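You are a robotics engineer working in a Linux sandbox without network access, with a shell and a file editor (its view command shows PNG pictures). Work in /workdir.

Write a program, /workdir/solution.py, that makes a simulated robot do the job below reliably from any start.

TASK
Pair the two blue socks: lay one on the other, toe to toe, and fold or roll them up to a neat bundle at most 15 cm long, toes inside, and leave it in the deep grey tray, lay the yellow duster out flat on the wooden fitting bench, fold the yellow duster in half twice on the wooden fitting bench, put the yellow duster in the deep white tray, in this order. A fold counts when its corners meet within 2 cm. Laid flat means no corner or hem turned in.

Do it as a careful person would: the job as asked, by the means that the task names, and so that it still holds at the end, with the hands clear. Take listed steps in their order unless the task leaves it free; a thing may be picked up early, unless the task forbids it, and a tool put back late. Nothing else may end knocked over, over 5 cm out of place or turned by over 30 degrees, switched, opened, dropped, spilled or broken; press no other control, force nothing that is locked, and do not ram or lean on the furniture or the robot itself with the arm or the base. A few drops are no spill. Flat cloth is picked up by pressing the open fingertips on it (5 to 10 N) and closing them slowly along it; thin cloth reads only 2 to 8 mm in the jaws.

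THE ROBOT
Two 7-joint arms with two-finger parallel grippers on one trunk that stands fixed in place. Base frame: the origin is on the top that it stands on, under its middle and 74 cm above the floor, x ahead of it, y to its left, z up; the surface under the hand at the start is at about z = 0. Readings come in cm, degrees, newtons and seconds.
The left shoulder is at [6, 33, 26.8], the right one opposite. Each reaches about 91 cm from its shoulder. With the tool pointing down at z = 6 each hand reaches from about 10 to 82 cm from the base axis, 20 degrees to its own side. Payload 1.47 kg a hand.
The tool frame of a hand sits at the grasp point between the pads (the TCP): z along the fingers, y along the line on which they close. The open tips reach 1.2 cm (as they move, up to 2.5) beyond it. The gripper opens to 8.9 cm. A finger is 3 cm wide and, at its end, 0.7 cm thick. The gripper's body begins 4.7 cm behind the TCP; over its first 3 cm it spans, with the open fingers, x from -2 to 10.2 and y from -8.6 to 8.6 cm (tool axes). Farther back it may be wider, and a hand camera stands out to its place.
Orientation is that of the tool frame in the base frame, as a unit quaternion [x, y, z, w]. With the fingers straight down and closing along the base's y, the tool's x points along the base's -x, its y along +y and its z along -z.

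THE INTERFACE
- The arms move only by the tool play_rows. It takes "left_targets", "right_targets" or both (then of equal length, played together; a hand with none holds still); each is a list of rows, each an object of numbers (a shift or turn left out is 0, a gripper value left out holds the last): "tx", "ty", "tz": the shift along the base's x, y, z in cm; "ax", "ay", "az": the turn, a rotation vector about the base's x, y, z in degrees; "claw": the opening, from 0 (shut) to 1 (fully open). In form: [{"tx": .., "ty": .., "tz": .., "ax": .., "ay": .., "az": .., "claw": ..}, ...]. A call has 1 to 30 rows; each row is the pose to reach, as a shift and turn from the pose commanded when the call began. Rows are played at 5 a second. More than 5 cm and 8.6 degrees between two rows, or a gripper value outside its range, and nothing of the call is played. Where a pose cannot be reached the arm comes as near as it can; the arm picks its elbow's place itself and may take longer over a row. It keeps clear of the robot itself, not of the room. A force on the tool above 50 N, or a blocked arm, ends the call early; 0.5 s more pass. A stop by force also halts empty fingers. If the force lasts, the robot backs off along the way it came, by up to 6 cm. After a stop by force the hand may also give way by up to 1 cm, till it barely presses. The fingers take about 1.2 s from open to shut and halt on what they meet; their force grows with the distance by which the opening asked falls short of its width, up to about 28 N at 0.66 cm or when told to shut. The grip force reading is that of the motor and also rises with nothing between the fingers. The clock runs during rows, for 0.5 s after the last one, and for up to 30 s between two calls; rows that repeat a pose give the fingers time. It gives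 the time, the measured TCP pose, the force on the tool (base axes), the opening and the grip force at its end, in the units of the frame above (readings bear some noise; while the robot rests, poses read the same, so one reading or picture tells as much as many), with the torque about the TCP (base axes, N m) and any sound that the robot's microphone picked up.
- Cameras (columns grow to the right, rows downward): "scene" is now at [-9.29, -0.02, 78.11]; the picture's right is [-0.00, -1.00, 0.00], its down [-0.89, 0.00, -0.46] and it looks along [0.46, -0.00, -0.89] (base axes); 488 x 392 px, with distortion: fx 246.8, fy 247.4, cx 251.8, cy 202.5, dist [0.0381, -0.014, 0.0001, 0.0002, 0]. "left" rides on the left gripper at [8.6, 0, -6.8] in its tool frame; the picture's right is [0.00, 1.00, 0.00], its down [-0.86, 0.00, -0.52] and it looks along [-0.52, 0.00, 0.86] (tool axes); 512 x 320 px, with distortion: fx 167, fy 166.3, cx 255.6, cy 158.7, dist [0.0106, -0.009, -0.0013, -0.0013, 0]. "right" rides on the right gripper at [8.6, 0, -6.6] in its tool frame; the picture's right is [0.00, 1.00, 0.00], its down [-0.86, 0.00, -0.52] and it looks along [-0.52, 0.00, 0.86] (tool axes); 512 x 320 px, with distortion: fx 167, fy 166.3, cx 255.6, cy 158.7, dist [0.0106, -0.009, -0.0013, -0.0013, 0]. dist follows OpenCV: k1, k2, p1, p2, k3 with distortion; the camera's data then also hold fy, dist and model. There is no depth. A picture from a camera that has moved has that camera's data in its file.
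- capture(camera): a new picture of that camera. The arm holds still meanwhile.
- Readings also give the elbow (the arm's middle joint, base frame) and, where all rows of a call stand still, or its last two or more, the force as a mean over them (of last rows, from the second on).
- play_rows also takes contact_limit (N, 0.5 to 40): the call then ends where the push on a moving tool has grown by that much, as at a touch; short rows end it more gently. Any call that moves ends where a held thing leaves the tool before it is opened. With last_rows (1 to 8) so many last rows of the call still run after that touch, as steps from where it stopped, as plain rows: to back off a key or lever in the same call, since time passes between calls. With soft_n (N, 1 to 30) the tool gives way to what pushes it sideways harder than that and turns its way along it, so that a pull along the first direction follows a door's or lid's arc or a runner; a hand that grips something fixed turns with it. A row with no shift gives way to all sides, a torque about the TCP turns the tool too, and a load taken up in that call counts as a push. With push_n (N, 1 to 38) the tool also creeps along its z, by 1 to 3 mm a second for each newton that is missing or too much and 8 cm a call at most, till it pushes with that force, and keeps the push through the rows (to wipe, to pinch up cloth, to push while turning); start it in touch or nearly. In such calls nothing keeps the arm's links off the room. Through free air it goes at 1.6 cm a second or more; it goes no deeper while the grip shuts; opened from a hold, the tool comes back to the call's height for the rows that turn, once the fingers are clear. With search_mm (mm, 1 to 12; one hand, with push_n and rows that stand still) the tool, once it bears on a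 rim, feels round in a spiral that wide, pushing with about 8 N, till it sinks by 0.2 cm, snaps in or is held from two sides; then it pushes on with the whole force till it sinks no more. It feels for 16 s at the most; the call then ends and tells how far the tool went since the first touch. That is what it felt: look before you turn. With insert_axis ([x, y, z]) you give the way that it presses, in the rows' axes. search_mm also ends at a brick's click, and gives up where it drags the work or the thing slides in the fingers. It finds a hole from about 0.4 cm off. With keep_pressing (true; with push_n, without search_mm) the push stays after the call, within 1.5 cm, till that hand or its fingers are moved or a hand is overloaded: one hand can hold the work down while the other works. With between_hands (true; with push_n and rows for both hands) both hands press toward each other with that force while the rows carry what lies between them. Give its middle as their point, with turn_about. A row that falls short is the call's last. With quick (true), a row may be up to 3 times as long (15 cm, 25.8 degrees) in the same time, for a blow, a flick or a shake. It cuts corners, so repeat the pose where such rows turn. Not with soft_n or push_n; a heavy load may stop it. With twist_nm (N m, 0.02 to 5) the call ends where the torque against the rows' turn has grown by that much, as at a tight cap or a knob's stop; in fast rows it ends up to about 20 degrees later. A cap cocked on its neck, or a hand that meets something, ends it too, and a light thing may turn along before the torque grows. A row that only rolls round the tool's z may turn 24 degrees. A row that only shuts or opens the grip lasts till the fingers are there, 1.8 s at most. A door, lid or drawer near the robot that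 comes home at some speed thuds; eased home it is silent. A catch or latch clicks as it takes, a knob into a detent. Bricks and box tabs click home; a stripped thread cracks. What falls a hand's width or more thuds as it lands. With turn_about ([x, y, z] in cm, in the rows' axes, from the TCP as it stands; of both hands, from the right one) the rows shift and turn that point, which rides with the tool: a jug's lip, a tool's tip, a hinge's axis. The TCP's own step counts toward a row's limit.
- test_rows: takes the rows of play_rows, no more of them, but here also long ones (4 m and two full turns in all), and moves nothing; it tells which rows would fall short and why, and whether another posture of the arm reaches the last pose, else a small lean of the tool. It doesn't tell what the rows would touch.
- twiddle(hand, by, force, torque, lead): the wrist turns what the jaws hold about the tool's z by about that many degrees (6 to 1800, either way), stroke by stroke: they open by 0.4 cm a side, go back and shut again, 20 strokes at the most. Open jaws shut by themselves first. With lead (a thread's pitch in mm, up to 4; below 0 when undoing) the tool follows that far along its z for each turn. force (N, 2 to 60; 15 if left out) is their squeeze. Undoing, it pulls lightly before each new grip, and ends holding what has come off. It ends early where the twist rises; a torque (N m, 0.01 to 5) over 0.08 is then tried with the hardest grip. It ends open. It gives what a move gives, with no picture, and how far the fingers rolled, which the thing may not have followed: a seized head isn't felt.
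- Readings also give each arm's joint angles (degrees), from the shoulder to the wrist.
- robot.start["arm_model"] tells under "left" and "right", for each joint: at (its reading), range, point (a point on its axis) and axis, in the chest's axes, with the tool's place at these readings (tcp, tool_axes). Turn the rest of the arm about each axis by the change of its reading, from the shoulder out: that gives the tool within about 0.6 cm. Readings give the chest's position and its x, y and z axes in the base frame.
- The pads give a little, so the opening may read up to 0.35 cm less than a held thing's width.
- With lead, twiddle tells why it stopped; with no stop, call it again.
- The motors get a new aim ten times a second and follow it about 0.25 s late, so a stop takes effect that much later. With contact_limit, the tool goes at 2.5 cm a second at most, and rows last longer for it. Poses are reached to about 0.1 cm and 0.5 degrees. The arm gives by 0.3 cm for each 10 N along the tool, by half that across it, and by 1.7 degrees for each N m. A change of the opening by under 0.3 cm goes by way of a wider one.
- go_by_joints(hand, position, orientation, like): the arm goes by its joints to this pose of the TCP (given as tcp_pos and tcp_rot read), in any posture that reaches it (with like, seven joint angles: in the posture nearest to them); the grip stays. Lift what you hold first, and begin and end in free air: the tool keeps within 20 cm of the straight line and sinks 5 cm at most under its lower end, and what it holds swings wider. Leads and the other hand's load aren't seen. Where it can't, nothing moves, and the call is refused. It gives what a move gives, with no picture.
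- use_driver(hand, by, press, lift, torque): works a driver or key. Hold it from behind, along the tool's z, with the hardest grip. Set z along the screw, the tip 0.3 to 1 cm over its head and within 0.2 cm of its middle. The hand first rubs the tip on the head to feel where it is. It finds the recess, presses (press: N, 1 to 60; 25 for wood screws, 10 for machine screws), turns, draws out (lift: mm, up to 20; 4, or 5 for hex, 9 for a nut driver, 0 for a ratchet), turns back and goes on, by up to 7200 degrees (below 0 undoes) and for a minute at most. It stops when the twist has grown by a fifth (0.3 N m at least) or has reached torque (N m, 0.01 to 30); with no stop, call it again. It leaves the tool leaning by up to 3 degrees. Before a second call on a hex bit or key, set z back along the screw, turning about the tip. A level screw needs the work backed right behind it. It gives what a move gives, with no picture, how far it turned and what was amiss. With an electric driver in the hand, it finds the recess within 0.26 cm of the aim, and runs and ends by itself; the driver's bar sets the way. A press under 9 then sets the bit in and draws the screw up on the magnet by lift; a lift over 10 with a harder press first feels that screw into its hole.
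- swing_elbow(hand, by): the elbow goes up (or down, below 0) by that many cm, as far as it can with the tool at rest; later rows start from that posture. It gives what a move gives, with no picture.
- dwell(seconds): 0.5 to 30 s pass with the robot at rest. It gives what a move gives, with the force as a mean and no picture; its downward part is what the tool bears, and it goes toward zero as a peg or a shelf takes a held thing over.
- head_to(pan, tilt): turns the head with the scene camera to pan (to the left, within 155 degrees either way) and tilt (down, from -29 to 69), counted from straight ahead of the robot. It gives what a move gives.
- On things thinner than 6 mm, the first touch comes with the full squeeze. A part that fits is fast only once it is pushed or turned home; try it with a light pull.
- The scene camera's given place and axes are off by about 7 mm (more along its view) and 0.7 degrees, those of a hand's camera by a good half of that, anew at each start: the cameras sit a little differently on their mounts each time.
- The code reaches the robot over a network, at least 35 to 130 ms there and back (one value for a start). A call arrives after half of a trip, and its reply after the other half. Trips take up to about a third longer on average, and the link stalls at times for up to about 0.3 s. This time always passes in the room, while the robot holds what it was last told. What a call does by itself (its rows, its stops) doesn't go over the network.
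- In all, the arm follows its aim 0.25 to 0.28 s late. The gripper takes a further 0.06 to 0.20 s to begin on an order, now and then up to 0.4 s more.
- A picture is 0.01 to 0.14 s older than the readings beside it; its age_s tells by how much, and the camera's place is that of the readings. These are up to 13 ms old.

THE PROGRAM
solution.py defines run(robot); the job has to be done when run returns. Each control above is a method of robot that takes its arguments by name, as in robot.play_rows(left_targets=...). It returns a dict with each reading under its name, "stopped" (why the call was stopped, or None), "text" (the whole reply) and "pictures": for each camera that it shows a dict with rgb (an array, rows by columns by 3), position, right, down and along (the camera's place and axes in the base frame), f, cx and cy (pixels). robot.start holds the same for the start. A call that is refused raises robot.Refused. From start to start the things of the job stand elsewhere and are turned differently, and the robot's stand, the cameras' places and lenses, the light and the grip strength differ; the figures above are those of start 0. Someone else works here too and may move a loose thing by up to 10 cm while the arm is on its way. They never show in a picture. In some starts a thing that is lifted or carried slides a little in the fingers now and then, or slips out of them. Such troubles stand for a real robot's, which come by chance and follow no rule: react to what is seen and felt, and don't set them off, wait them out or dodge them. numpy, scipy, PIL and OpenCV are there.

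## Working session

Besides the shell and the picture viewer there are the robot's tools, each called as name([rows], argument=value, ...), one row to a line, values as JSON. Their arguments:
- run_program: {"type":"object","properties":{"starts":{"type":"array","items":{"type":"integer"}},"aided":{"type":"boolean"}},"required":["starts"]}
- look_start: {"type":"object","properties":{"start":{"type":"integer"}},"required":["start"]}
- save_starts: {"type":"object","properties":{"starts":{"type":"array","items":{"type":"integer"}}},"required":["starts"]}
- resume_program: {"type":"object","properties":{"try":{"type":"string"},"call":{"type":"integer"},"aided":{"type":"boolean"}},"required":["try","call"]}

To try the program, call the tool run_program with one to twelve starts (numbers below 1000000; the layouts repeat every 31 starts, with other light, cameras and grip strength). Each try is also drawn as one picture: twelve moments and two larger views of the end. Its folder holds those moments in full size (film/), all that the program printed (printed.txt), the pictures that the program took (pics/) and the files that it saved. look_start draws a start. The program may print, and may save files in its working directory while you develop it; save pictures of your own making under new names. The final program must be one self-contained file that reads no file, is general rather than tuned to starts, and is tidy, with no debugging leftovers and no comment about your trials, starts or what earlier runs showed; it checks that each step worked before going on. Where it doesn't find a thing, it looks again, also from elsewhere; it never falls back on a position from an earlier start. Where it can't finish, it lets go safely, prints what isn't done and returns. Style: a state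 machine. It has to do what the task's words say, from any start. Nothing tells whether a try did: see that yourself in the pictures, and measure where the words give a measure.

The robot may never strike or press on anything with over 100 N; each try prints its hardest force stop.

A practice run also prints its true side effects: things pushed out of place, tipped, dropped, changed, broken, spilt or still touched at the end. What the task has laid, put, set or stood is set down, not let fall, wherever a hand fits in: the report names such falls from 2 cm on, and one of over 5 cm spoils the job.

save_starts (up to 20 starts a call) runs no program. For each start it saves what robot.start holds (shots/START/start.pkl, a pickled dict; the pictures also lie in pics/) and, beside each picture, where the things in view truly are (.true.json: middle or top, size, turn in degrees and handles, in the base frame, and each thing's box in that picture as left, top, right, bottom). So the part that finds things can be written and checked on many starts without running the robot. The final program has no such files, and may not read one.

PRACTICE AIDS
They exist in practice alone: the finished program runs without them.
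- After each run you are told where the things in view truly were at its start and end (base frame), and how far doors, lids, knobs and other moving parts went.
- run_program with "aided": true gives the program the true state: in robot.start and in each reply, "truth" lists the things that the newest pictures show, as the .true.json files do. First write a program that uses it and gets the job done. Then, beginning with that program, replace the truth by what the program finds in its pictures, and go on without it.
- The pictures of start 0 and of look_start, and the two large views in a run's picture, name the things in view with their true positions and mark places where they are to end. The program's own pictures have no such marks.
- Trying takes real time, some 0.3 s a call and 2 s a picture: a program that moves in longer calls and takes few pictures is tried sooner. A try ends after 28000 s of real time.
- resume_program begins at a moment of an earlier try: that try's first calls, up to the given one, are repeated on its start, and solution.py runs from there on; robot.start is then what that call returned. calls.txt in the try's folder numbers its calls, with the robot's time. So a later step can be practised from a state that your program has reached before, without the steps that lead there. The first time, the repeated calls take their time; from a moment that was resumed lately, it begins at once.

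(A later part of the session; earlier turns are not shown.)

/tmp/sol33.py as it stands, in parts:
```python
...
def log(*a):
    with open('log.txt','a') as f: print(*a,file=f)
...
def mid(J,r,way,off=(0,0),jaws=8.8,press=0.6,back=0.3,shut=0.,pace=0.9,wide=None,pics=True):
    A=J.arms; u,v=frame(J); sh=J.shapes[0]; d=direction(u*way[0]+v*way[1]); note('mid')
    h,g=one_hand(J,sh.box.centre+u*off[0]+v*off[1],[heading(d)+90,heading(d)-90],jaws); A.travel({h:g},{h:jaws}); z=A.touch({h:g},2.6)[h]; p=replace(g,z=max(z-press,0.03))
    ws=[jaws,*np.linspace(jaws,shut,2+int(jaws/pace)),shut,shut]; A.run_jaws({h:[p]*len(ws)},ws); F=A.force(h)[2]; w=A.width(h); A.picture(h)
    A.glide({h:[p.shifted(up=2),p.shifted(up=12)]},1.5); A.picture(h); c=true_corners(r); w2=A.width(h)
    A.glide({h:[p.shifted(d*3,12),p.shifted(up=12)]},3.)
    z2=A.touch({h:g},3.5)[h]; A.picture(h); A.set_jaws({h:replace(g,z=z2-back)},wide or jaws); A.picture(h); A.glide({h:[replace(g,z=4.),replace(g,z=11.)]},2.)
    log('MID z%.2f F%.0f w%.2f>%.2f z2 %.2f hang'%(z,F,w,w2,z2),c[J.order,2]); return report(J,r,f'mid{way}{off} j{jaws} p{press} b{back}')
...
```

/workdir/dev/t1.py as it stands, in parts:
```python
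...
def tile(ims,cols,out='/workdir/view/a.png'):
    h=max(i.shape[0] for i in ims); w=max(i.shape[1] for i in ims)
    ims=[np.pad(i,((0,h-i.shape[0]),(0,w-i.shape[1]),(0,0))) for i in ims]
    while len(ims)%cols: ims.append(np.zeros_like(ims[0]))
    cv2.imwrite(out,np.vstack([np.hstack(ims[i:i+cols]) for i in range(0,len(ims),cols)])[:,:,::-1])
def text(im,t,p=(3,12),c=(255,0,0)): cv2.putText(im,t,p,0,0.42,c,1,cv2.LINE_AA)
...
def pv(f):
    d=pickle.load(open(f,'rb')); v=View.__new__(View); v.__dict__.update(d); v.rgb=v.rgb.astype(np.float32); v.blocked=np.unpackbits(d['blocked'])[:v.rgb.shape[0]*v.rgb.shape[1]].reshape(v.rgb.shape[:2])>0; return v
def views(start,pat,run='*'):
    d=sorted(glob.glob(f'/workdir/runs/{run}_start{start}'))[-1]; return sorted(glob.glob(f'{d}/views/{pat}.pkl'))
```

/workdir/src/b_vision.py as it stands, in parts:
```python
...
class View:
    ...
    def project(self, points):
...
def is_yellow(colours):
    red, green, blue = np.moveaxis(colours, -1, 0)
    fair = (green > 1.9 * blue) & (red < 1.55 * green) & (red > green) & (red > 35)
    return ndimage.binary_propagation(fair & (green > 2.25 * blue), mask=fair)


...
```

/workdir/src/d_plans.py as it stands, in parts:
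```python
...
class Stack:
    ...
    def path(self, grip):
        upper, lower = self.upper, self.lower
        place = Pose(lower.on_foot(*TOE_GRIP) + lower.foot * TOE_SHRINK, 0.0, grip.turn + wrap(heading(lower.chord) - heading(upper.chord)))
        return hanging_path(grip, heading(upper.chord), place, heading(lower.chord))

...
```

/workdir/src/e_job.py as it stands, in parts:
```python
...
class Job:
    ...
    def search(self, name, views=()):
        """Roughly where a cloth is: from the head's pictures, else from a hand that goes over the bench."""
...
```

```bash
cd /workdir; cat > dev/v_raw.py <<'E'
exec(open('/workdir/dev/t1.py').read())
import os,re,ast
# v_raw.py cols start...: crops of the raw pictures round the duster
cols=int(sys.argv[1]); ims=[]; run=os.environ.get('R','*'); pats=os.environ.get('P','*check3*').split(); Z=float(os.environ.get('Z',2.5)); W=int(os.environ.get('W',130))
for s in sys.argv[2:]:
  for pat in pats:
    pat,_,k=pat.partition('@'); F=views(s,pat,run)
    for f in ([F[int(k)]] if k and F else F):
        v=pv(f); n=int(os.path.basename(f)[:3]); L=open(os.path.dirname(f)+'/../log.txt').read()
        m=re.search(r'\[%d\] capture.*\n(?:.*T blue.*\n)*\s+T yell (\[\[.*\]\])'%n,L)
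        if not m: continue
        c=np.array(ast.literal_eval(m.group(1))); y=is_yellow(v.rgb+4); mid=np.array(np.nonzero(y)[::-1]).mean(1) if os.environ.get('MID') else v.project(c).mean(0)
        M=np.array([[Z,0,W*Z/2-Z*mid[0]],[0,Z,W*Z/2-Z*mid[1]]]); im=np.clip((cv2.warpAffine(v.rgb,M,(int(W*Z),)*2,flags=cv2.INTER_CUBIC)-40)*1.4,0,255).astype(np.uint8)
        for p in v.project(c): cv2.circle(im,tuple((M@[*p,1]).astype(int).tolist()),2,(255,0,0),-1)
        text(im,f'{s} {n}'); ims.append(im)
tile(ims,cols)
E
R=038 MID=1 W=230 Z=1.6 python dev/v_raw.py 4 527 529 531 534 535 536 538 540 542 546 547 553
```

```text
(no output)
```

View /workdir/view/a.png

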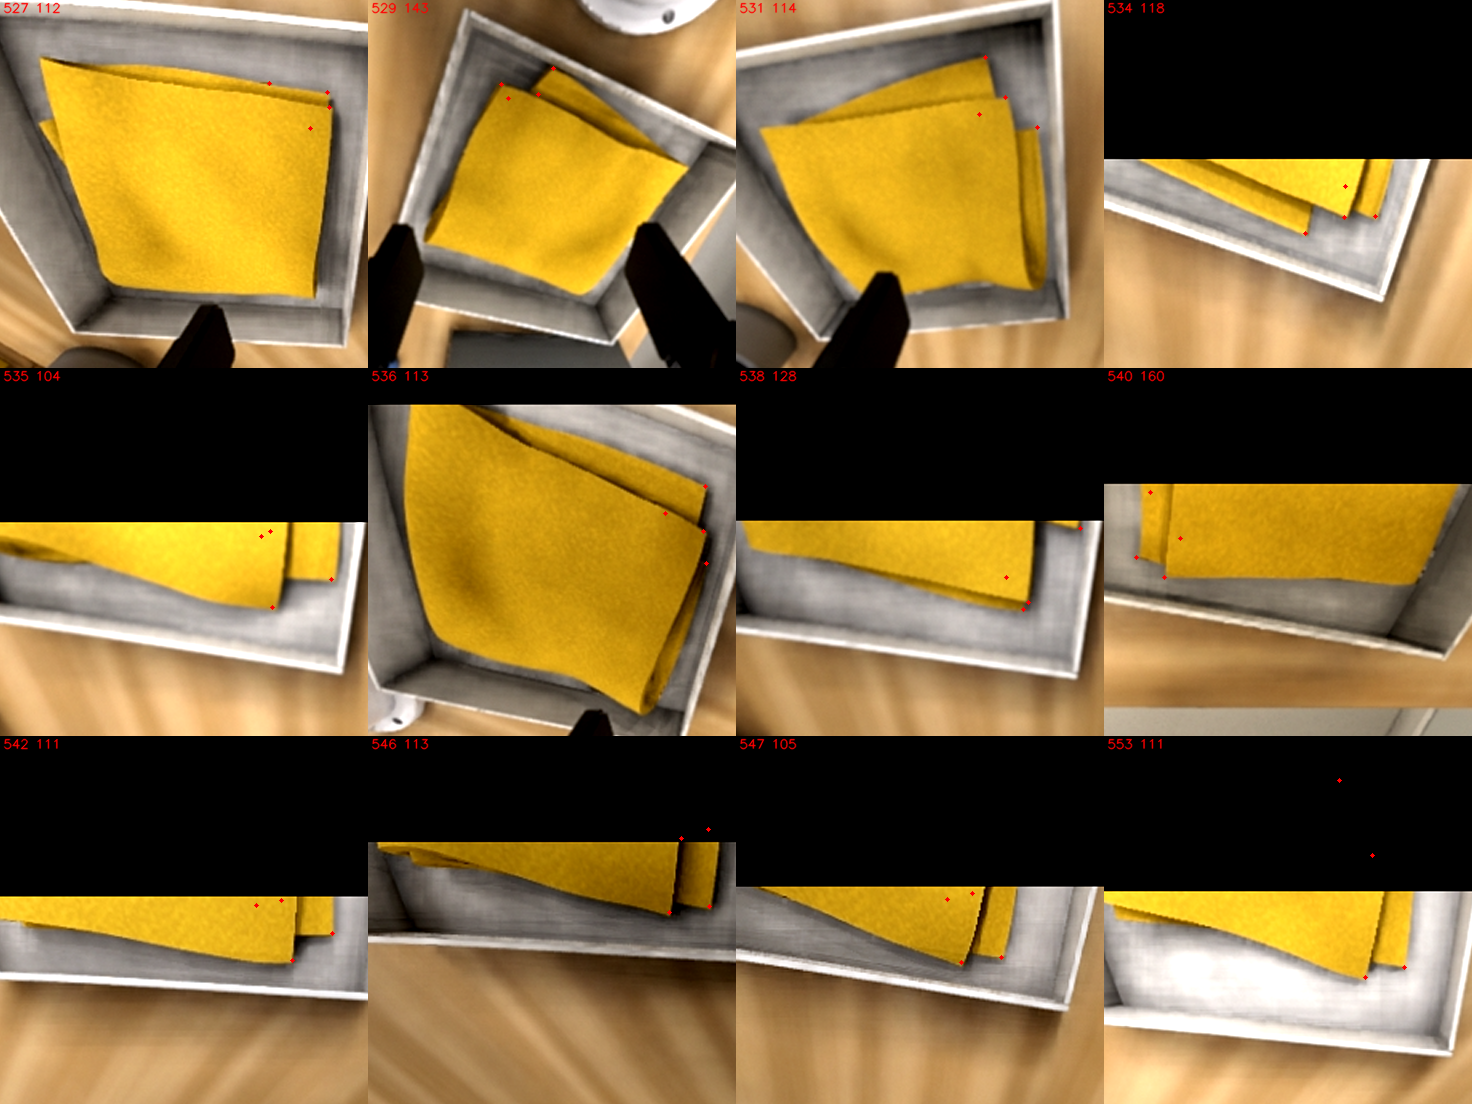

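```bash
cd /workdir; grep -h '^R ' runs/03[456]_*/log.txt | sed 's/ size.*//' | cut -c1-150; cat dev/e22.py | head -40; python -c "import mujoco" 2>&1 | tail -1
```

```text
R FB j8.8 a0 o1.0 m2.6 u 2.3,2.3,0.4 v -1.2,-0.9,-1.1 z 0.3,0.8,1.4,2.1 top 3.8
R TA b5 lead4 lean0 m2.2 u 2.2,1.8,0.3 v -0.6,0.3,-0.1 z 0.3,0.7,1.2,2.1 top 3.7
R TB b5.5 lead4 lean0 m2.1 u 2.0,1.8,0.1 v -0.5,0.3,0.3 z 0.3,0.8,1.3,2.0 top 3.9
R TD b6.5 lead4 lean0 m2.1 u 1.6,1.4,-0.4 v -1.1,-1.0,-0.5 z 0.3,0.7,1.3,2.2 top 2.9
R TC b6.5 lead4 lean0 m3.0 u 2.0,2.0,0.3 v -2.3,-2.2,-1.6 z 0.3,0.5,1.2,2.2 top 4.7
R FB j6.0 a0 o1.0 m14.7 u 6.1,5.9,-2.0 v -5.8,-5.8,6.4 z 0.3,0.3,0.8,0.4 top 4.4
R FB j8.8 a-3 o1.0 m7.4 u 3.7,4.9,2.2 v -1.3,-5.6,-2.1 z 0.3,0.3,0.3,3.2 top 3.2
R FB j6.0 a-3 o1.0 m7.3 u 5.2,7.3,0.4 v 3.8,-0.2,2.3 z 0.3,0.3,0.3,3.9 top 3.9
R FB j8.8 a0 o1.0 m7.2 u 4.0,4.8,1.7 v 6.0,4.8,5.5 z 0.2,0.4,0.6,3.0 top 4.9
R FB j6.0 a0 o1.0 m4.6 u 4.0,2.8,1.8 v -2.2,-1.2,-0.7 z 0.3,0.3,1.4,2.6 top 4.3
R TB b5.5 lead4 lean25 m4.4 u 4.4,3.8,3.2 v -0.4,-0.6,-0.6 z 0.3,0.3,1.4,2.8 top 3.8
R TE b6.5 lead4 lean0 m5.5 u 4.4,4.4,3.4 v -2.8,-3.3,-3.3 z 0.3,0.3,1.6,2.9 top 3.5
R TA b6.5 lead4 lean0 m5.7 u 4.5,3.1,2.6 v -3.4,-3.5,-4.4 z 0.3,0.3,1.6,2.6 top 3.3
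R TC b6.5 lead4 lean0 m4.8 u 4.0,3.1,1.2 v -2.7,-2.5,-2.6 z 0.3,0.3,1.5,2.6 top 3.5
R FB j8.8 a-3 o1.0 m4.5 u 3.0,3.9,2.0 v -0.3,-2.2,-1.4 z 0.3,0.3,0.6,3.1 top 3.1
R FB j6.0 a-3 o1.0 m7.4 u 7.2,3.9,0.5 v 1.7,2.2,2.5 z 0.3,0.3,1.1,2.9 top 4.2
R FB j8.8 a0 o1.0 m6.1 u 5.4,2.9,0.8 v -2.9,-1.6,-0.7 z 0.3,0.3,1.1,2.6 top 3.9
R TD b6.5 lead4 lean0 m6.0 u 5.0,2.6,0.8 v -3.4,-2.7,-1.3 z 0.3,0.3,1.1,3.2 top 3.4
R TA b6.5 lead4 lean0 m5.9 u 4.2,1.6,-0.0 v -4.2,-3.3,-2.8 z 0.3,0.3,1.2,2.8 top 4.3
R FB j8.8 a-3 o1.0 m8.7 u 1.9,2.3,-1.4 v 8.3,6.5,8.6 z 0.3,0.3,1.5,1.8 top 3.3
R FB j6.0 a-3 o1.0 m8.1 u 5.9,2.3,-0.4 v 1.5,4.5,6.7 z 0.3,0.3,0.6,0.5 top 4.2
CAP=335; SKEW=0.
def trail_path(place,inward,L,lead,lean,drag=0.):
    far=L-1.0+drag; end=place.z
    pts=[(far+0.5*lead-3.,L+2.5,1),(far+0.5*lead-3.,L+.7,1),(far-0.5*lead-3.,L-1.6,1),(0.,end,1)] if lead>4 else [(far+1.,L+2.5,1),(far+1.,L+.7,1),(far+1.-lead,L-1.6,1),(0.,end,1)]
    if lead>4: pts=[(far+lead-3.,L+2.5,1),(far+lead-3.,L+.7,1),(far-3.,L-1.6,1),(0.,end,1)]
    return [replace(place,xy=place.xy+inward*a,z=z,lean=inward*lean*k) for a,z,k in pts]
def layers(J,r,h,u,v,tag):
    J.arms.picture(h); c=true_corners(r)[J.order]; e=c[1:,:2]-c[0,:2]; f=lambda a:','.join('%.1f'%x for x in a); p=J.arms.pose(h)
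    log('L',tag,'m%.1f'%norm(c[:,None,:2]-c[:,:2]).max(),'u',f(e@u),'v',f(e@v),'z',f(c[:,2]),'L1',f((c[0,:2]-p.xy)@np.array([u,v]).T),'h%.1f'%p.z,'w%.2f'%J.arms.width(h),'lean%.0f'%(p.lean@u))
def pick(J,xy,d,opening,L,leans=(0,45)):
    opts=[]
    for h,s in product(HANDS,(90,-90)):
        g=unwound(h,Pose(xy,0.,heading(d)+s)); R=J.room
        ms=[R.margin(h,q,alone=True) for q in (g,*[replace(g,xy=xy+d*a,z=z,lean=d*l) for l in leans for a,z in((L+2,L+2),(0,2))])]
        opts.append((np.minimum(ms,1).sum()+3*min(ms[0],1)+5*min(R.off_rims(g,opening),0.2)-abs(g.roll(h))/300,h,g))
    return best(opts)
def let(J,h,inward,jaws):
    A=J.arms; A.open_from(h,inward,jaws); p=A.pose(h); back=-p.axes()[2]*4.
    A.glide({h:[p.shifted(back[:2],back[2]),replace(p.shifted(back[:2],9.),lean=np.zeros(2))]},2.)
def by_middle(J,r,jaws,aside,off,lays):
    A=J.arms; R=J.room; sh=J.shapes[0]; note('middle'); v=unit(wrap(sh.box.angle,heading(J.folds[0]),90.)); L=(sh.extent(left_of(v))[0]-jaws)/2+off+1.0
    opts=[]
    for u in(left_of(v),-left_of(v)):
        xy=sh.box.centre+v*aside+u*off; sc,h,g=pick(J,xy-u*2,u,jaws,L); opts.append((sc+min(R.free(sh.box.centre+u*18),4)/2,h,replace(g,xy=xy),u))
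    _,h,g,u=best(opts); c=true_corners(r); lo,hi=[sorted([i for i in range(4) if ((c[i,:2]-sh.box.centre)@u>0)==k],key=lambda i:c[i,2]) for k in(0,1)]
    J.order=[lo[1],lo[0],hi[0],hi[1]]; o=c[J.order,:2]; B=np.array([u,v]).T
    g=J.reach_for('duster',sh,{h:g},jaws)[h]; q=(o-g.xy)@B; q[:2,0]*=-1
    log('L before len',q[:,0].round(1),'u',(q[1:,0]-q[0,0]).round(1),'v',(q[1:,1]-q[0,1]).round(1),'size',sh.extent(u).round(1),'L%.1f'%L)
    A.pinch({h:g},2.0,0.6); layers(J,r,h,u,v,'pinched'); A.glide({h:[replace(g,z=3.),replace(g,z=L+3.5)]},1.5); layers(J,r,h,u,v,'hang')
    for k,(lead,lean,end,step) in enumerate(lays):
        path=trail_path(replace(g,xy=g.xy-u*2,z=end),u,L,lead,lean); A.glide({h:path[:1]},2.5); A.glide({h:path[1:]},step); layers(J,r,h,u,v,f'lay{lead},{lean},{end},{step}')
    let(J,h,u,5.); J.folds=[v,u]; J.places['duster']=Box(g.xy+u*2,heading(u),V(17,17)); return report(J,r,f'FB j{jaws} a{aside} o{off}')
def trial(J,r,kind,bite,lead=4,lean=0,end=2.0):
    A=J.arms; u,v=frame(J); sh=J.shapes[0]; note('test'+kind)
    d,aside={'A':(u,0*v),'B':(v,0*u),'C':(direction(u+v),0*u),'D':(-direction(u+v),0*u),'E':(-u,3*v),'F':(-v,3*u)}[kind]
    out=1.0 if kind in'ABC' else .4; flap=Flap(bite=bite+out,top=3.6,press=.4,thickness=1.4,sink=.2); edge=sh.end(-d)+aside-d*out; L=sh.extent(d)[0]-bite+1.
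    sc,h,g=pick(J,edge+d*(flap.bite-OVERHANG)/2,d,flap.opening,L,(0,lean))
    if J.room.off_rims(g,flap.opening)<0: log('L norim'); return 0
    A.travel({h:g},{h:flap.opening}); A.scoop({h:g},d,flap); p=replace(A.pose(h),lean=np.zeros(2)); layers(J,r,h,u,v,'held'+kind)
    A.glide({h:[p.shifted(d*.3,2),replace(p.shifted(d*(L-3)*.7),z=L+3.5)]},1.5); layers(J,r,h,u,v,'hang')
```

```bash
cd /workdir && ls && ls dev src && wc -l src/*.py && cat dev/build.sh && cat dev/e24.py
```

```text
__pycache__
dev
pics
runs
shots
solution.py
src
src_v1
src_v10
src_v2
src_v3
src_v4
src_v5
src_v6
src_v7
src_v8
src_v9
start0
view
dev:
base.py
build.sh
calib.pkl
calib_fit.py
cam.py
d1.py
d2.py
drive.py
e1.py
e10.py
e11.py
e12.py
e13.py
e14.py
e15.py
e16.py
e17.py
e18.py
e19.py
e2.py
e20.py
e21.py
e22.py
e23.py
e24.py
e3.py
e4.py
e5.py
e6.py
e7.py
e8.py
e9.py
fake.py
folds.py
folds2.py
folds3.py
folds4.py
folds5.py
hooks.py
kin.py
lab.py
lay.py
lays.py
lc.sh
lg.sh
ll.sh
mkrooms.py
plan.txt
queue.txt
rep.py
rooms.json
rr.sh
sheet.py
stages.py
steps.py
stows.py
sub.py
t1.py
t_block.py
t_cal.py
t_cal2.py
t_close.py
t_dry.py
t_exp.py
t_f1.py
t_f1r.py
t_f2.py
t_f2r.py
t_false.py
t_flat.py
t_h.py
t_home.py
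t_hub.py
t_ik.py
t_kin.py
t_mount.py
t_parts.py
t_plan.py
t_q.py
t_sc.py
t_shelf.py
t_shelf2.py
t_spread.py
t_st.py
t_swivel.py
t_toes.py
t_tray.py
t_x.py
t_xs.py
tail.py
v_all.py
v_corner.py
v_lays.py
v_look.py
v_peek.py
v_q.py
v_raw.py
v_seq.py
v_sites.py
v_socks.py
v_x.py
v_zmax.py
v_zoom.py

src:
a_geometry.py
b_vision.py
c_arms.py
d_plans.py
e_job.py
z_run.py
   543 src/a_geometry.py
   380 src/b_vision.py
   308 src/c_arms.py
   416 src/d_plans.py
   425 src/e_job.py
    22 src/z_run.py
  2094 total
#!/bin/bash
cd /workdir; cat src/[a-z]_*.py "$@" > solution.py; python -m py_compile solution.py && wc -l solution.py
JOG=[]; CAP=330; PEEK[0]=False; LAY=0
_sc=Job.sight_corner; LASTSC=[]
def sight_corner(J,hand,turn,corner):
    s=_sc(J,hand,turn,corner); LASTSC.append((hand,J.arms.pose(hand),corner+s)); log('SIGHT',(corner+s).round(2).tolist(),s.round(1).tolist()); return s
Job.sight_corner=sight_corner
_lay=lay_path
def lay_path(place,inward,hanging,limp):
    if not limp or not LAY: return _lay(place,inward,hanging,limp)
    steps={1:((hanging+9,hanging+1.8),(hanging+3.3,hanging-2),(hanging-2,6.5),(2.5,5.0)),
           2:((hanging+5.5,hanging+1.8),(hanging+0.3,hanging+0.5),(hanging-4.5,hanging-0.5),(1.5,7.0))}[LAY]
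    return [*(replace(place,xy=place.xy+inward*a,z=z) for a,z in steps),place]
def close(J,tag):
    note(tag); A=J.arms
    u,v=frame(J); c=J.shapes[0].tip(u,v); turns=np.arange(-180,180,15.); opts=[]
    for h in HANDS:
        P=unwound(h,Pose(c-unit(turns)*8.6,CLEAR,turns)); s=np.minimum(J.room.margin(h,P,alone=True),.5)-np.abs(turns-A.pose(h).turn)/300-norm(A.pose(h).xy-c)/100; opts.append((s.max(),h,P.at(s.argmax())))
    _,h,p=best(opts)
    A.travel({h:p}); A.picture(h)
def jog(J,r,kind,axis,step,T):
    """kind: side (both fingers' sides), back (shut jaws), vee"""
    A=J.arms; note('jog'); u,v=frame(J); sh=J.shapes[0]; tip=sh.tip(u,v); d,e=(u,v) if axis=='u' else (v,u)
    out=max((sh.outline@d).max(),tip@d)
    if kind=='side': jaws=8.8; at=tip-e*7.0; at=at+d*(out-at@d+1.5+1.2); turns=[heading(d),heading(-d)]; way=-d*(at@d-1.5-T@d+1.0)
    elif kind=='back': jaws=0.1; at=tip-e*4.5; at=at+d*(out-at@d+0.8+2.0); turns=[heading(e),heading(-e)]; way=-d*(at@d-0.8-T@d+1.0)
    else:
        d=direction(u+v); jaws=8.8; far=u*(sh.outline@u).max()+v*(sh.outline@v).max(); at=far-d*(4.4-1.5-1.5); turns=[heading(d),heading(-d)]; way=T-d*(4.4-1.5+1.2)-at
    h,g=one_hand(J,at,turns,jaws); rim=J.room.off_rims(g,jaws); log('JOG',kind,axis,step,h,'way',round(float(norm(way)),1),'rim',round(float(rim),1))
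    if rim<0.2: return
    A.travel({h:g},{h:jaws}); A.picture(h); A.glide({h:[replace(g,z=3.),replace(g,z=0.12)]},2.5)
    end=replace(g.shifted(way),z=0.12); A.glide({h:[end]},step); log('F',A.force(h)); A.picture(h)
    back=end.shifted(-direction(way)*1.5); A.glide({h:[back,back.shifted(-direction(way),3),back.shifted(-direction(way),CLEAR)]},2.5); A.picture(h)
    report(J,r,f'jog {kind} {axis} {step}',False)
def main(r):
    Q=eval(open('/workdir/dev/plan.txt').read())[START]; setvar(Q)
    def survey(J):
        R,b=known_room(); J.room=J.arms.room=R; J.places['duster']=b; J.arms.travel({})
        if len(R.trays)<2: J.find_trays()
        J.find_tray=lambda n:R.trays[n]
        return J.inspect_duster
    if not Q.get('FULL'): Job.survey=survey
    Job.accept=lambda J,shape: shape.area<2.6*J.halving.half.size.prod()/2**len(J.folds)
    def force(J,nxt):
        try:
            if nxt==J.stow_duster and LAST[0]=='fold_in_quarter':
                report(J,r,'f2 '+('S' if 2*J.halving.half.size[1]>J.halving.half.size[0] else 'L'),False); T=LASTSC[-2][2]
                for a in JOG: jog(J,r,*a,T)
                if JOG: look(J)
            elif LAST[0]=='stow_duster' and len(J.folds)==2:
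                report(J,r,f'stow lay{LAY}',False); close(J,'check3'); return None
        except Setback as e: log('SETBACK',e); J.put_down(); return None
        return None if r.t>CAP else nxt
    FORCE[0]=force; real_run(r)
```

```bash
cd /workdir && cat src/e_job.py
```

```text
# --------------------------------------------------------------------------------------------
# The job
# --------------------------------------------------------------------------------------------

PANS = (-70.0, 70.0, 0.0)
COLOUR = {"socks": is_blue, "duster": is_yellow}
BUNDLE_LENGTH = 15.0
FLAT_AREA = 760.0           # the least that the duster covers when nothing of it is turned in
PEEL_INSET, PEEL_PRESS, PEEL_HEIGHT = 2.8, 0.25, 24.0
FRESH_STARTS = 3            # how often a badly folded duster is opened again
ATTEMPTS = {"survey": 3, "draw_sock": 5, "lay_out_sock": 4, "stack_socks": 4, "fold_toes": 3, "fold_heels": 3, "stow_socks": 4,
            "drag_duster": 14, "spread_duster": 12, "fold_in_half": 6, "fold_in_quarter": 6, "stow_duster": 6, "peel_duster": 10}
SETBACKS = 15
STEPS = ("pairing the socks", "folding the socks to a bundle", "leaving the bundle in the grey tray", "laying the duster out flat",
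         "folding the duster in half", "folding it in half again", "putting it in the white tray")


class Job:
    """The state machine. Each state returns the next one. The states that act are followed by an
    inspection, which judges from a new picture how far the work has really come."""

    def __init__(self, robot):
        self.arms = Arms(robot)
        self.room = None
        self.inspection = self.survey
        self.done = 0           # how many of the steps have been seen to be done
        self.flaws = []         # what was left short of what is asked
        self.places = {}        # the box round each cloth where it is expected
        self.shapes = []        # the patches of the cloth that was looked at last
        self.sock_area = self.sock_length = None
        self.stack = None
        self.leg = None         # direction from the socks' heels to their cuffs
        self.sites = self.spread = None
        self.doubtful = []      # where the corners were let go by which it has just been laid out
        self.corners = []       # of the duster, to take it by
        self.halving = None
        self.least_score = -3.0     # of a plan for its folds; below that it is laid out elsewhere
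        self.folds = []         # the direction in which each of its folds went
        self.areas = []         # that it covered after each attempt to open it
        self.fresh_starts = 0

    # Finding things ---------------------------------------------------------------------------

    def patches(self, view, name, around, half=45.0):
        return [shape for shape in cloth_in(view, COLOUR[name], around, half=half) if self.room.bench.distance(shape.centre) < 3.0]

    def find(self, name):
        """The patches of a cloth, all of it in view of a hand's camera."""
        place = self.places[name]
        for _ in range(4):
            shapes = self.patches(self.arms.look(replace(place, size=place.size + 5.0)), name, place.centre)
            if not shapes:
                place = self.search(name)
                continue
            outline = np.vstack([shape.outline for shape in shapes])
            place = self.places[name] = Box.around(outline)
            if all(shape.whole for shape in shapes):
                return shapes
            cut = np.vstack([shape.outline[shape.unseen] for shape in shapes])
            place = Box.around(np.vstack([outline, cut + 8.0 * direction(cut - place.centre)]))
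        raise Setback(f"no clear view of the {name}")

    def search(self, name, views=()):
        """Roughly where a cloth is: from the head's pictures, else from a hand that goes over the bench."""
        bench = self.room.bench
        if not views:
            self.arms.travel({})
            views = [self.arms.scene(pan) for pan in PANS]
        tiles = (self.arms.look(Box(bench.centre + unit(bench.angle) * along, bench.angle, np.array([30.0, 50.0])))
                 for along in (45.0, -45.0, 15.0, -15.0))
        for group in chain([views], ([tile] for tile in tiles)):
            outlines = [shape.outline for view in group for shape in self.patches(view, name, bench.centre, 80.0)]
            if outlines:
                return Box.around(np.vstack(outlines))
        raise Setback(f"the {name} cannot be found")

    def find_trays(self, views=()):
        """Looks at the places where the bench has not been seen bare until both trays are found."""
        found, grid = [], Grid(self.room.bench.centre, 80.0, 1.0)
        unseen = Room(self.room.bench).free(grid.points) > 0
        reachable = np.max([self.room.margin(hand, Pose(grid.points, 1.0, heading(grid.points - SHOULDER[hand][:2]),
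                                                        direction(grid.points - SHOULDER[hand][:2]) * lean))
                            for hand in HANDS for lean in (-25.0, 0.0, 25.0)], axis=0) > 0
        for _ in range(10):
            for view in views:
                surfaces = Surfaces(view, grid, 0.0)
                unseen &= ~ndimage.binary_opening(surfaces.wood | surfaces.cloth)
            spot = grid.points.reshape(-1, 2)[(ndimage.distance_transform_edt(unseen) * np.where(reachable, 1.0, 0.3)).argmax()]
            views = [self.arms.look(Box(spot, 0.0, np.full(2, TRAY_SIDE)))]
            unseen &= norm(grid.points - spot) > 3.0
            for whiteness, tray in trays_in(views[0], self.room.bench, spot):
                if norm(tray.centre - spot) < 16.0 and all(norm(tray.centre - known.centre) > 12.0 for _, known in found):
                    found.append((whiteness, tray))
                    unseen &= tray.distance(grid.points) > 1.0
            if len(found) >= 2:
                found.sort(key=lambda entry: entry[0])
                self.room.trays = {"grey": found[0][1], "white": found[-1][1]}
                return
        raise Setback("the trays cannot be found")

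    def find_tray(self, name):
        """Looks at a tray again, which someone may have moved."""
        for _ in range(3):
            old = self.room.trays[name]
            view = self.arms.look(replace(old, size=old.size + 4.0))
            trays = [tray for whiteness, tray in trays_in(view, self.room.bench, old.centre)
                     if norm(tray.centre - old.centre) < 14.0 and whiteness * (1 if name == "white" else -1) > -1.0]
            if not trays:
                self.find_trays()
                continue
            tray = self.room.trays[name] = min(trays, key=lambda tray: norm(tray.centre - old.centre))
            if norm(tray.centre - old.centre) < 3.0:
                return tray
        raise Setback(f"no clear view of the {name} tray")

    def in_tray(self, name):
        return self.find_tray(name).distance(self.shapes[0].outline).max() < 0.8

    # Handling ---------------------------------------------------------------------------------

    def sight(self, name, shape, poses, spots, opening):
        """Brings the hands over poses; returns by how much a close look corrects a spot of the outline for each."""
        self.arms.travel(poses, {hand: opening for hand in poses})
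        shifts = {hand: shift_since(shape, self.arms.picture(hand), COLOUR[name], spots[hand]) for hand in poses}
        if any(shift is None for shift in shifts.values()):
            raise Setback(f"the {name} moved")
        return shifts

    def sight_targets(self, poses, spots, opening):
        """The same for the spots on which a fold is to land, which stay as they are if the hands cannot get over them."""
        with suppress(NoWay):
            return self.sight("duster", self.shapes[0], poses, spots, opening)
        return {hand: np.zeros(2) for hand in poses}

    def sight_corner(self, hand, turn, corner):
        """The same for one corner of the folded duster. Its layers may stand up, so the camera is brought right over it."""
        turns = turn + np.arange(-90.0, 91.0, 15.0)
        poses = Pose(corner - unit(turns) * CAMERA_IN_TOOL[0], CLEAR, turns)
        pose = poses.at(np.argmax(np.minimum(self.room.margin(hand, poses, alone=True), 0.5) - np.abs(turns - turn) / 200))
        return self.sight_targets({hand: pose}, {hand: corner}, HALVED.opening)[hand]

    def reach_for(self, name, shape, grips, opening):
        """Brings the hands over their grips; returns the grips as corrected by a close look."""
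        shifts = self.sight(name, shape, grips, {hand: grip.xy for hand, grip in grips.items()}, opening)
        return {hand: grip.shifted(shifts[hand]) for hand, grip in grips.items()}

    def take(self, name, shape, grips, opening, top=1.0, press=PRESS):
        grips = self.reach_for(name, shape, grips, opening)
        self.arms.pinch(grips, top, press)
        return grips

    def take_edge(self, name, flap, hand, grip, inward):
        self.arms.scoop(self.reach_for(name, self.shapes[0], {hand: grip}, flap.opening), inward, flap)

    def trail(self, hand, path):
        """Takes a pinched sock along a hanging path and lets it go."""
        for part, step in ((path[:4], 3.5), (path[4:5], 2.0), (path[5:], 2.5)):
            self.arms.glide({hand: part}, step)
            self.arms.check_hold([hand])
        self.arms.let_go([hand], TOE_JAWS)

    def fold_over(self, name, flap, inward, hand, grip, goal):
        """Carries the layers at an edge over to a goal."""
        self.take_edge(name, flap, hand, grip, inward)
        self.carry_over(hand, flap, inward, goal)

    def carry_over(self, hand, flap, inward, goal):
        self.arms.glide({hand: fold_path(self.arms.pose(hand), goal, flap.height, flap.lean)}, 2.0)
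        self.arms.check_hold([hand])
        self.release(hand, flap, inward)

    def release(self, hand, flap, inward):
        self.arms.open_from(hand, inward if flap.lean > 10 else -inward, flap.jaws)
        pose = self.arms.pose(hand)
        back = -pose.axes()[2] * 4.0
        self.arms.glide({hand: [pose.shifted(back[:2], back[2]), replace(pose.shifted(back[:2], 9.0), lean=np.zeros(2))]}, 2.0)

    def stow(self, name, flap, inward, tray_name):
        """Takes a folded cloth by an edge and lays it in a tray; returns the angle by which it was turned."""
        size, tray = self.shapes[0].extent(inward), self.room.trays[tray_name]
        hanging = flap.hanging(size[0])
        _, hand, grip, side = plan_stow(self.room, flap, self.shapes[0].end(-inward), inward, size, tray)
        self.take_edge(name, flap, hand, grip, inward)
        upright = replace(self.arms.pose(hand), lean=np.zeros(2))
        lifted, over_rims = replace(upright.shifted(inward * 0.7 * (hanging - 3.0)), z=hanging + 3.5), hanging + TRAY_HEIGHT + 4.0
        self.arms.glide({hand: [upright.shifted(inward * 0.3, 2.0), lifted, replace(lifted, z=over_rims)]}, 1.5)
        for _ in range(3):
            _, place, lying = plan_place(self.room, hand, tray, flap, size, side)
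            path = lay_path(place, lying, hanging, flap.limp)
            self.arms.travel({hand: replace(path[0], z=over_rims)})
            self.arms.check_hold([hand])
            if not tray_gone(self.arms.picture(hand), tray):
                self.places[name] = tray
                self.arms.glide({hand: path}, 1.2)
                self.arms.open_from(hand, lying, flap.jaws)
                self.arms.glide({hand: [self.arms.pose(hand).shifted(up=up) for up in (4.0, 10.0)]}, 2.0)
                return heading(lying) - heading(inward)
            tray = self.find_tray(tray_name)
        raise Setback(f"the {tray_name} tray is not where it was seen")

    def put_down(self):
        """Sets whatever the hands hold down on the bench, and lets go."""
        shut = [hand for hand in HANDS if self.arms.holds(hand)]
        holding = [hand for hand in shut if self.arms.width(hand) > EMPTY]
        with suppress(Setback):
            if len(holding) == 1 and self.arms.pose(holding[0]).z > CLEAR:
                pose = self.arms.pose(holding[0])
                self.arms.travel({holding[0]: plan_rest(self.room, holding[0], pose.xy, pose.z)})
        with suppress(Setback):
            if holding:
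                self.arms.feel({hand: self.room.within_reach(hand, replace(self.arms.pose(hand), z=1.5)) for hand in holding}, 0.5, 4.0)
        with suppress(Setback):
            if shut:
                self.arms.let_go(shut, 4.5)

    # States: the survey and the socks ---------------------------------------------------------

    def survey(self):
        views = [self.arms.scene(pan) for pan in PANS]
        bench = bench_in(views)
        if bench is None:
            raise Setback("the bench cannot be found")
        self.room = self.arms.room = Room(bench)
        for view in views:
            view.balance(bench)
        self.arms.travel({})
        self.places = {name: self.search(name, views) for name in COLOUR}
        self.find_trays(views)
        return self.inspect_socks

    def inspect_socks(self):
        self.inspection = self.inspect_socks
        self.shapes = self.find("socks")
        singles = (self.shapes if len(self.shapes) > 1 else self.shapes[0].cut_at_notches())[:2]
        area, length = sum(shape.area for shape in self.shapes), self.shapes[0].box.size[0]
        if self.stack is None:
            self.sock_area, self.sock_length = area / 2, max(single.box.size[0] for single in singles)
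        if len(self.shapes) > 1 or area > 1.25 * self.sock_area or length > self.sock_length + 3.0:
            self.done = 0
            if len(singles) < 2 or any(single.area < 0.8 * self.sock_area or single.box.size[0] < 0.85 * self.sock_length for single in singles):
                return self.lay_out_sock
            self.stack = plan_stack(self.room, [Sock(single) for single in singles])
            return self.draw_sock if self.stack.cramped(self.room) else self.stack_socks
        self.done = 1
        if length > 0.8 * self.sock_length:
            return self.fold_toes
        stowed = length < TRAY_SIDE and self.in_tray("grey")
        if length > BUNDLE_LENGTH + 2.0 and not stowed:
            return self.fold_heels
        self.done = 2
        if not stowed:
            return self.stow_socks
        if length > BUNDLE_LENGTH + 0.5:
            self.flaws.append(f"the socks' bundle is {length:.0f} cm long")
        self.done = 3
        return self.inspect_duster

    def draw_sock(self):
        """Draws a sock's toe away from a tray, so that the hand fits in."""
        sock, lean, other = self.stack.cramped(self.room)[0]
        hand, grip, shift = plan_draw(self.room, sock, lean, other)
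        grip = self.take("socks", sock.shape, {hand: grip}, TOE_JAWS)[hand]
        self.arms.glide({hand: [grip.shifted(up=1.5), grip.shifted(shift, 1.5), grip.shifted(shift, 0.8)]}, 1.2)
        self.arms.let_go([hand], TOE_JAWS + 1.0)
        return self.inspect_socks

    def lay_out_sock(self):
        """Takes a sock that lies crumpled or askew by its farthest end, and lays it out beside the other again."""
        if self.stack is None:
            raise Setback("the two socks cannot be told apart")
        distance = self.stack.lower.shape.distance
        shape = max(self.shapes, key=lambda shape: distance(shape.outline).max())
        end = shape.outline[distance(shape.outline).argmax()]
        inward = direction(shape.points[norm(shape.points - end) < 7.0].mean(axis=0) - end)
        hand, grip, path = plan_lay_out(self.room, end, inward, self.stack.upper)
        self.take("socks", shape, {hand: grip}, TOE_JAWS, 2.5)
        self.places["socks"] = Box.around(np.vstack([self.stack.upper.shape.outline, self.stack.lower.shape.outline]))
        self.trail(hand, path)
        return self.inspect_socks

    def stack_socks(self):
        plan = self.stack
        grip = self.take("socks", plan.upper.shape, {plan.hand: plan.grip}, TOE_JAWS)[plan.hand]
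        self.leg = plan.lower.leg
        self.trail(plan.hand, plan.path(grip))
        self.places["socks"] = plan.lower.shape.box
        return self.inspect_socks

    def fold_toes(self):
        pair = Sock(self.shapes[0], self.leg)
        self.leg = pair.leg
        place = pair.cuff - pair.leg * TOES_SHORT + left_of(pair.leg) * pair.heel_side * TOES_ASIDE
        inward = direction(place - pair.toe)
        self.fold_over("socks", TOES, inward, *plan_flap(self.room, TOES, pair.toe, inward, place)[1:])
        self.places["socks"] = Box((pair.bend + pair.cuff) / 2, heading(pair.leg), np.array([24.0, 12.0]))
        return self.inspect_socks

    def fold_heels(self):
        shape = self.shapes[0]
        leg = self.leg = unit(wrap(shape.box.angle, heading(self.leg), 180.0))
        self.fold_over("socks", HEELS, leg, *plan_flap(self.room, HEELS, shape.end(-leg), leg, shape.end(leg))[1:])
        return self.inspect_socks

    def stow_socks(self):
        self.leg = turned(self.leg, self.stow("socks", BUNDLE, self.leg, "grey"))
        return self.inspect_socks

    # States: the duster -----------------------------------------------------------------------

    def inspect_duster(self):
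        self.inspection = self.inspect_duster
        self.shapes = self.find("duster")
        shape = self.shapes[0]
        self.corners = square_corners(shape)
        if self.corners and shape.area > FLAT_AREA and shape.box.size[1] > 0.9 * shape.box.size[0]:
            self.done, self.folds, self.areas = 4, [], []
            score, self.halving = plan_halving(self.room, self.corners)
            if score > self.least_score:
                return self.fold_in_half
            self.least_score -= 3.0
        stowed = shape.area < TRAY_SIDE ** 2 and self.in_tray("white") if len(self.folds) == 2 else False
        if len(self.folds) == 2 and self.fold_counts(shape, 1):
            self.folds.pop()
        if self.folds and (self.fold_counts(shape, len(self.folds)) or self.accept(shape)):
            self.done = 4 + len(self.folds) + stowed
            return None if stowed else self.stow_duster if len(self.folds) == 2 else self.fold_in_quarter
        self.done = 3
        self.corners = shape.corners()
        self.areas.append(shape.area)
        stuck = len(self.areas) > 3 and max(self.areas[-3:]) < 1.05 * max(self.areas[:-3])
        if self.folds or stuck or self.room.trays["white"].distance(shape.centre) < 0:
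            return self.peel_duster
        self.sites = self.sites or Sites(self.room)
        self.spread = plan_spread(self.room, self.sites, shape, self.corners, self.doubtful)
        return self.spread_duster if self.spread else self.drag_duster

    def fold_counts(self, shape, folds):
        """Whether the duster's outline is that of so many good folds."""
        over = unit(wrap(shape.box.angle, heading(self.folds[0]), 90.0))
        expected = self.halving.half.size[::-1] / [1, folds] + [0.5, 0.7 * folds]
        return np.abs(shape.extent(over) - expected).max() < 1.3 and shape.area > 0.88 * shape.box.size.prod()

    def accept(self, shape):
        """When no fresh start is left, a fold that is out is noted and kept."""
        if self.fresh_starts < FRESH_STARTS or shape.area > 2.6 * self.halving.half.size.prod() / 2 ** len(self.folds):
            return False
        self.flaws.append("the duster's corners may be more than 2 cm apart")
        return True

    def peel_duster(self):
        """Opens a doubled duster: lifts its top layer alone, from a little inside a corner."""
        shape = self.shapes[0]
        corners = [corner for corner in self.corners if all((corner.xy - shape.centre) @ over > 0 for over in self.folds)] or self.corners
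        self.fresh_starts += bool(self.folds)
        self.folds, self.areas = [], []
        self.pull([replace(corner, xy=corner.xy + corner.inward * PEEL_INSET) for corner in corners], 4.0, PEEL_PRESS, PEEL_HEIGHT)
        return self.inspect_duster

    def drag_duster(self):
        """Pulls the duster along by a corner, which opens it and shows its other corners."""
        self.pull(self.corners, 2.0, PRESS, 6.0)
        return self.inspect_duster

    def pull(self, corners, top, press, height):
        plans = [(plan_drag(self.room, corner), corner) for corner in corners]
        _, hand, grip, end = best((score + 8 * corner.quality() - 8 * (corner.quality() < 0.02), *plan) for (score, *plan), corner in plans)
        grip = self.take("duster", self.shapes[0], {hand: grip}, CORNER_JAWS, top, press)[hand]
        length, way = norm(end.xy - grip.xy), direction(end.xy - grip.xy)
        self.doubtful = []
        self.places["duster"] = Box(end.xy - 14.0 * way, heading(way), np.array([34.0, 26.0]))
        pull = [replace(end, xy=grip.xy + way * along, z=height) for along in (10.0, max(length - 0.8 * height, 11.0))]
        self.arms.glide({hand: [grip.shifted(up=height / 2), *pull, end]}, 3.5)
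        self.arms.let_go([hand], CORNER_JAWS + 0.5)

    def spread_duster(self):
        """Holds the duster up by two corners, draws its hem taut and trails it onto the bench."""
        plan = self.spread
        grips = self.take("duster", self.shapes[0], plan.grips, CORNER_JAWS, 1.5)
        self.places["duster"] = Box(plan.centre, heading(plan.ahead), np.full(2, SIDE))
        self.arms.glide(plan.carry(grips), 3.5)
        self.arms.check_hold(HANDS)
        self.arms.feel({hand: self.room.within_reach(hand, pose) for hand, pose in plan.hanging(SIDE + 4.0).items()}, 0.2, 2.5)
        gap = norm(self.arms.pose("left").xy - self.arms.pose("right").xy) - 0.4
        self.arms.glide({hand: [pose] for hand, pose in plan.hanging(gap).items()}, 2.5)
        self.arms.glide(plan.lay(gap), 2.5)
        self.doubtful = [pose.xy for pose in self.arms.poses().values()]
        self.arms.let_go(HANDS, CORNER_JAWS + 0.5)
        return self.inspect_duster

    def fold_in_half(self):
        shape, plan = self.shapes[0], self.halving
        above = {hand: replace(grip, xy=plan.goals[hand]) for hand, grip in plan.grips.items()}
        shifts = self.sight_targets(above, plan.targets, FLAT.opening)
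        self.arms.scoop(self.reach_for("duster", shape, plan.grips, FLAT.opening), plan.over, FLAT)
        self.folds, self.places["duster"] = [plan.over], plan.half
        paths = {hand: fold_path(self.arms.pose(hand), plan.goals[hand] + shifts[hand], FLAT.height) for hand in HANDS}
        slack = {hand: -0.3 * SIGN[hand] * unit(plan.half.angle) for hand in HANDS}
        self.arms.glide({hand: [pose.shifted(slack[hand]) for pose in path[:-1]] + path[-1:] for hand, path in paths.items()}, 2.5)
        self.arms.let_go(HANDS, FLAT.jaws)
        return self.inspect_duster

    def fold_in_quarter(self):
        """Takes both layers by the middle of an end, and aims so that the loose corners there land on the other two."""
        shape, (hem, depth) = self.shapes[0], self.halving.half.size
        over = unit(wrap(shape.box.angle, heading(self.halving.second), 180.0))
        over = direction(np.subtract(*(shape.tip(end, square_to(over, self.folds[0])) for end in (over, -over))))
        hems = square_to(over, self.folds[0])
        target, source = (shape.tip(end, hems) for end in (over, -over))
        aside, swerve = -hems * (depth / 2 + 1.0), SWERVE[bool(2 * depth > hem)] @ [over, hems]
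        _, hand, grip, goal = plan_flap(self.room, HALVED, source + aside, over, target + aside + swerve)
        shifts = [self.sight_corner(hand, grip.turn, corner) for corner in (target, source)]
        shift = self.sight("duster", shape, {hand: grip}, {hand: source}, HALVED.opening)[hand]
        self.arms.scoop({hand: grip.shifted(over * (shift @ over) + hems * (shifts[1] @ hems))}, over, HALVED)
        self.folds = [hems, over]
        self.places["duster"] = Box(shape.centre + 7.0 * over, shape.box.angle, np.full(2, SIDE / 2))
        self.carry_over(hand, HALVED, over, goal + shifts[0])
        return self.inspect_duster

    def stow_duster(self):
        inward = unit(wrap(self.shapes[0].box.angle, heading(self.folds[0]), 90.0))
        angle = self.stow("duster", QUARTERED, inward, "white")
        self.folds = [turned(over, angle) for over in self.folds]
        return self.inspect_duster
```

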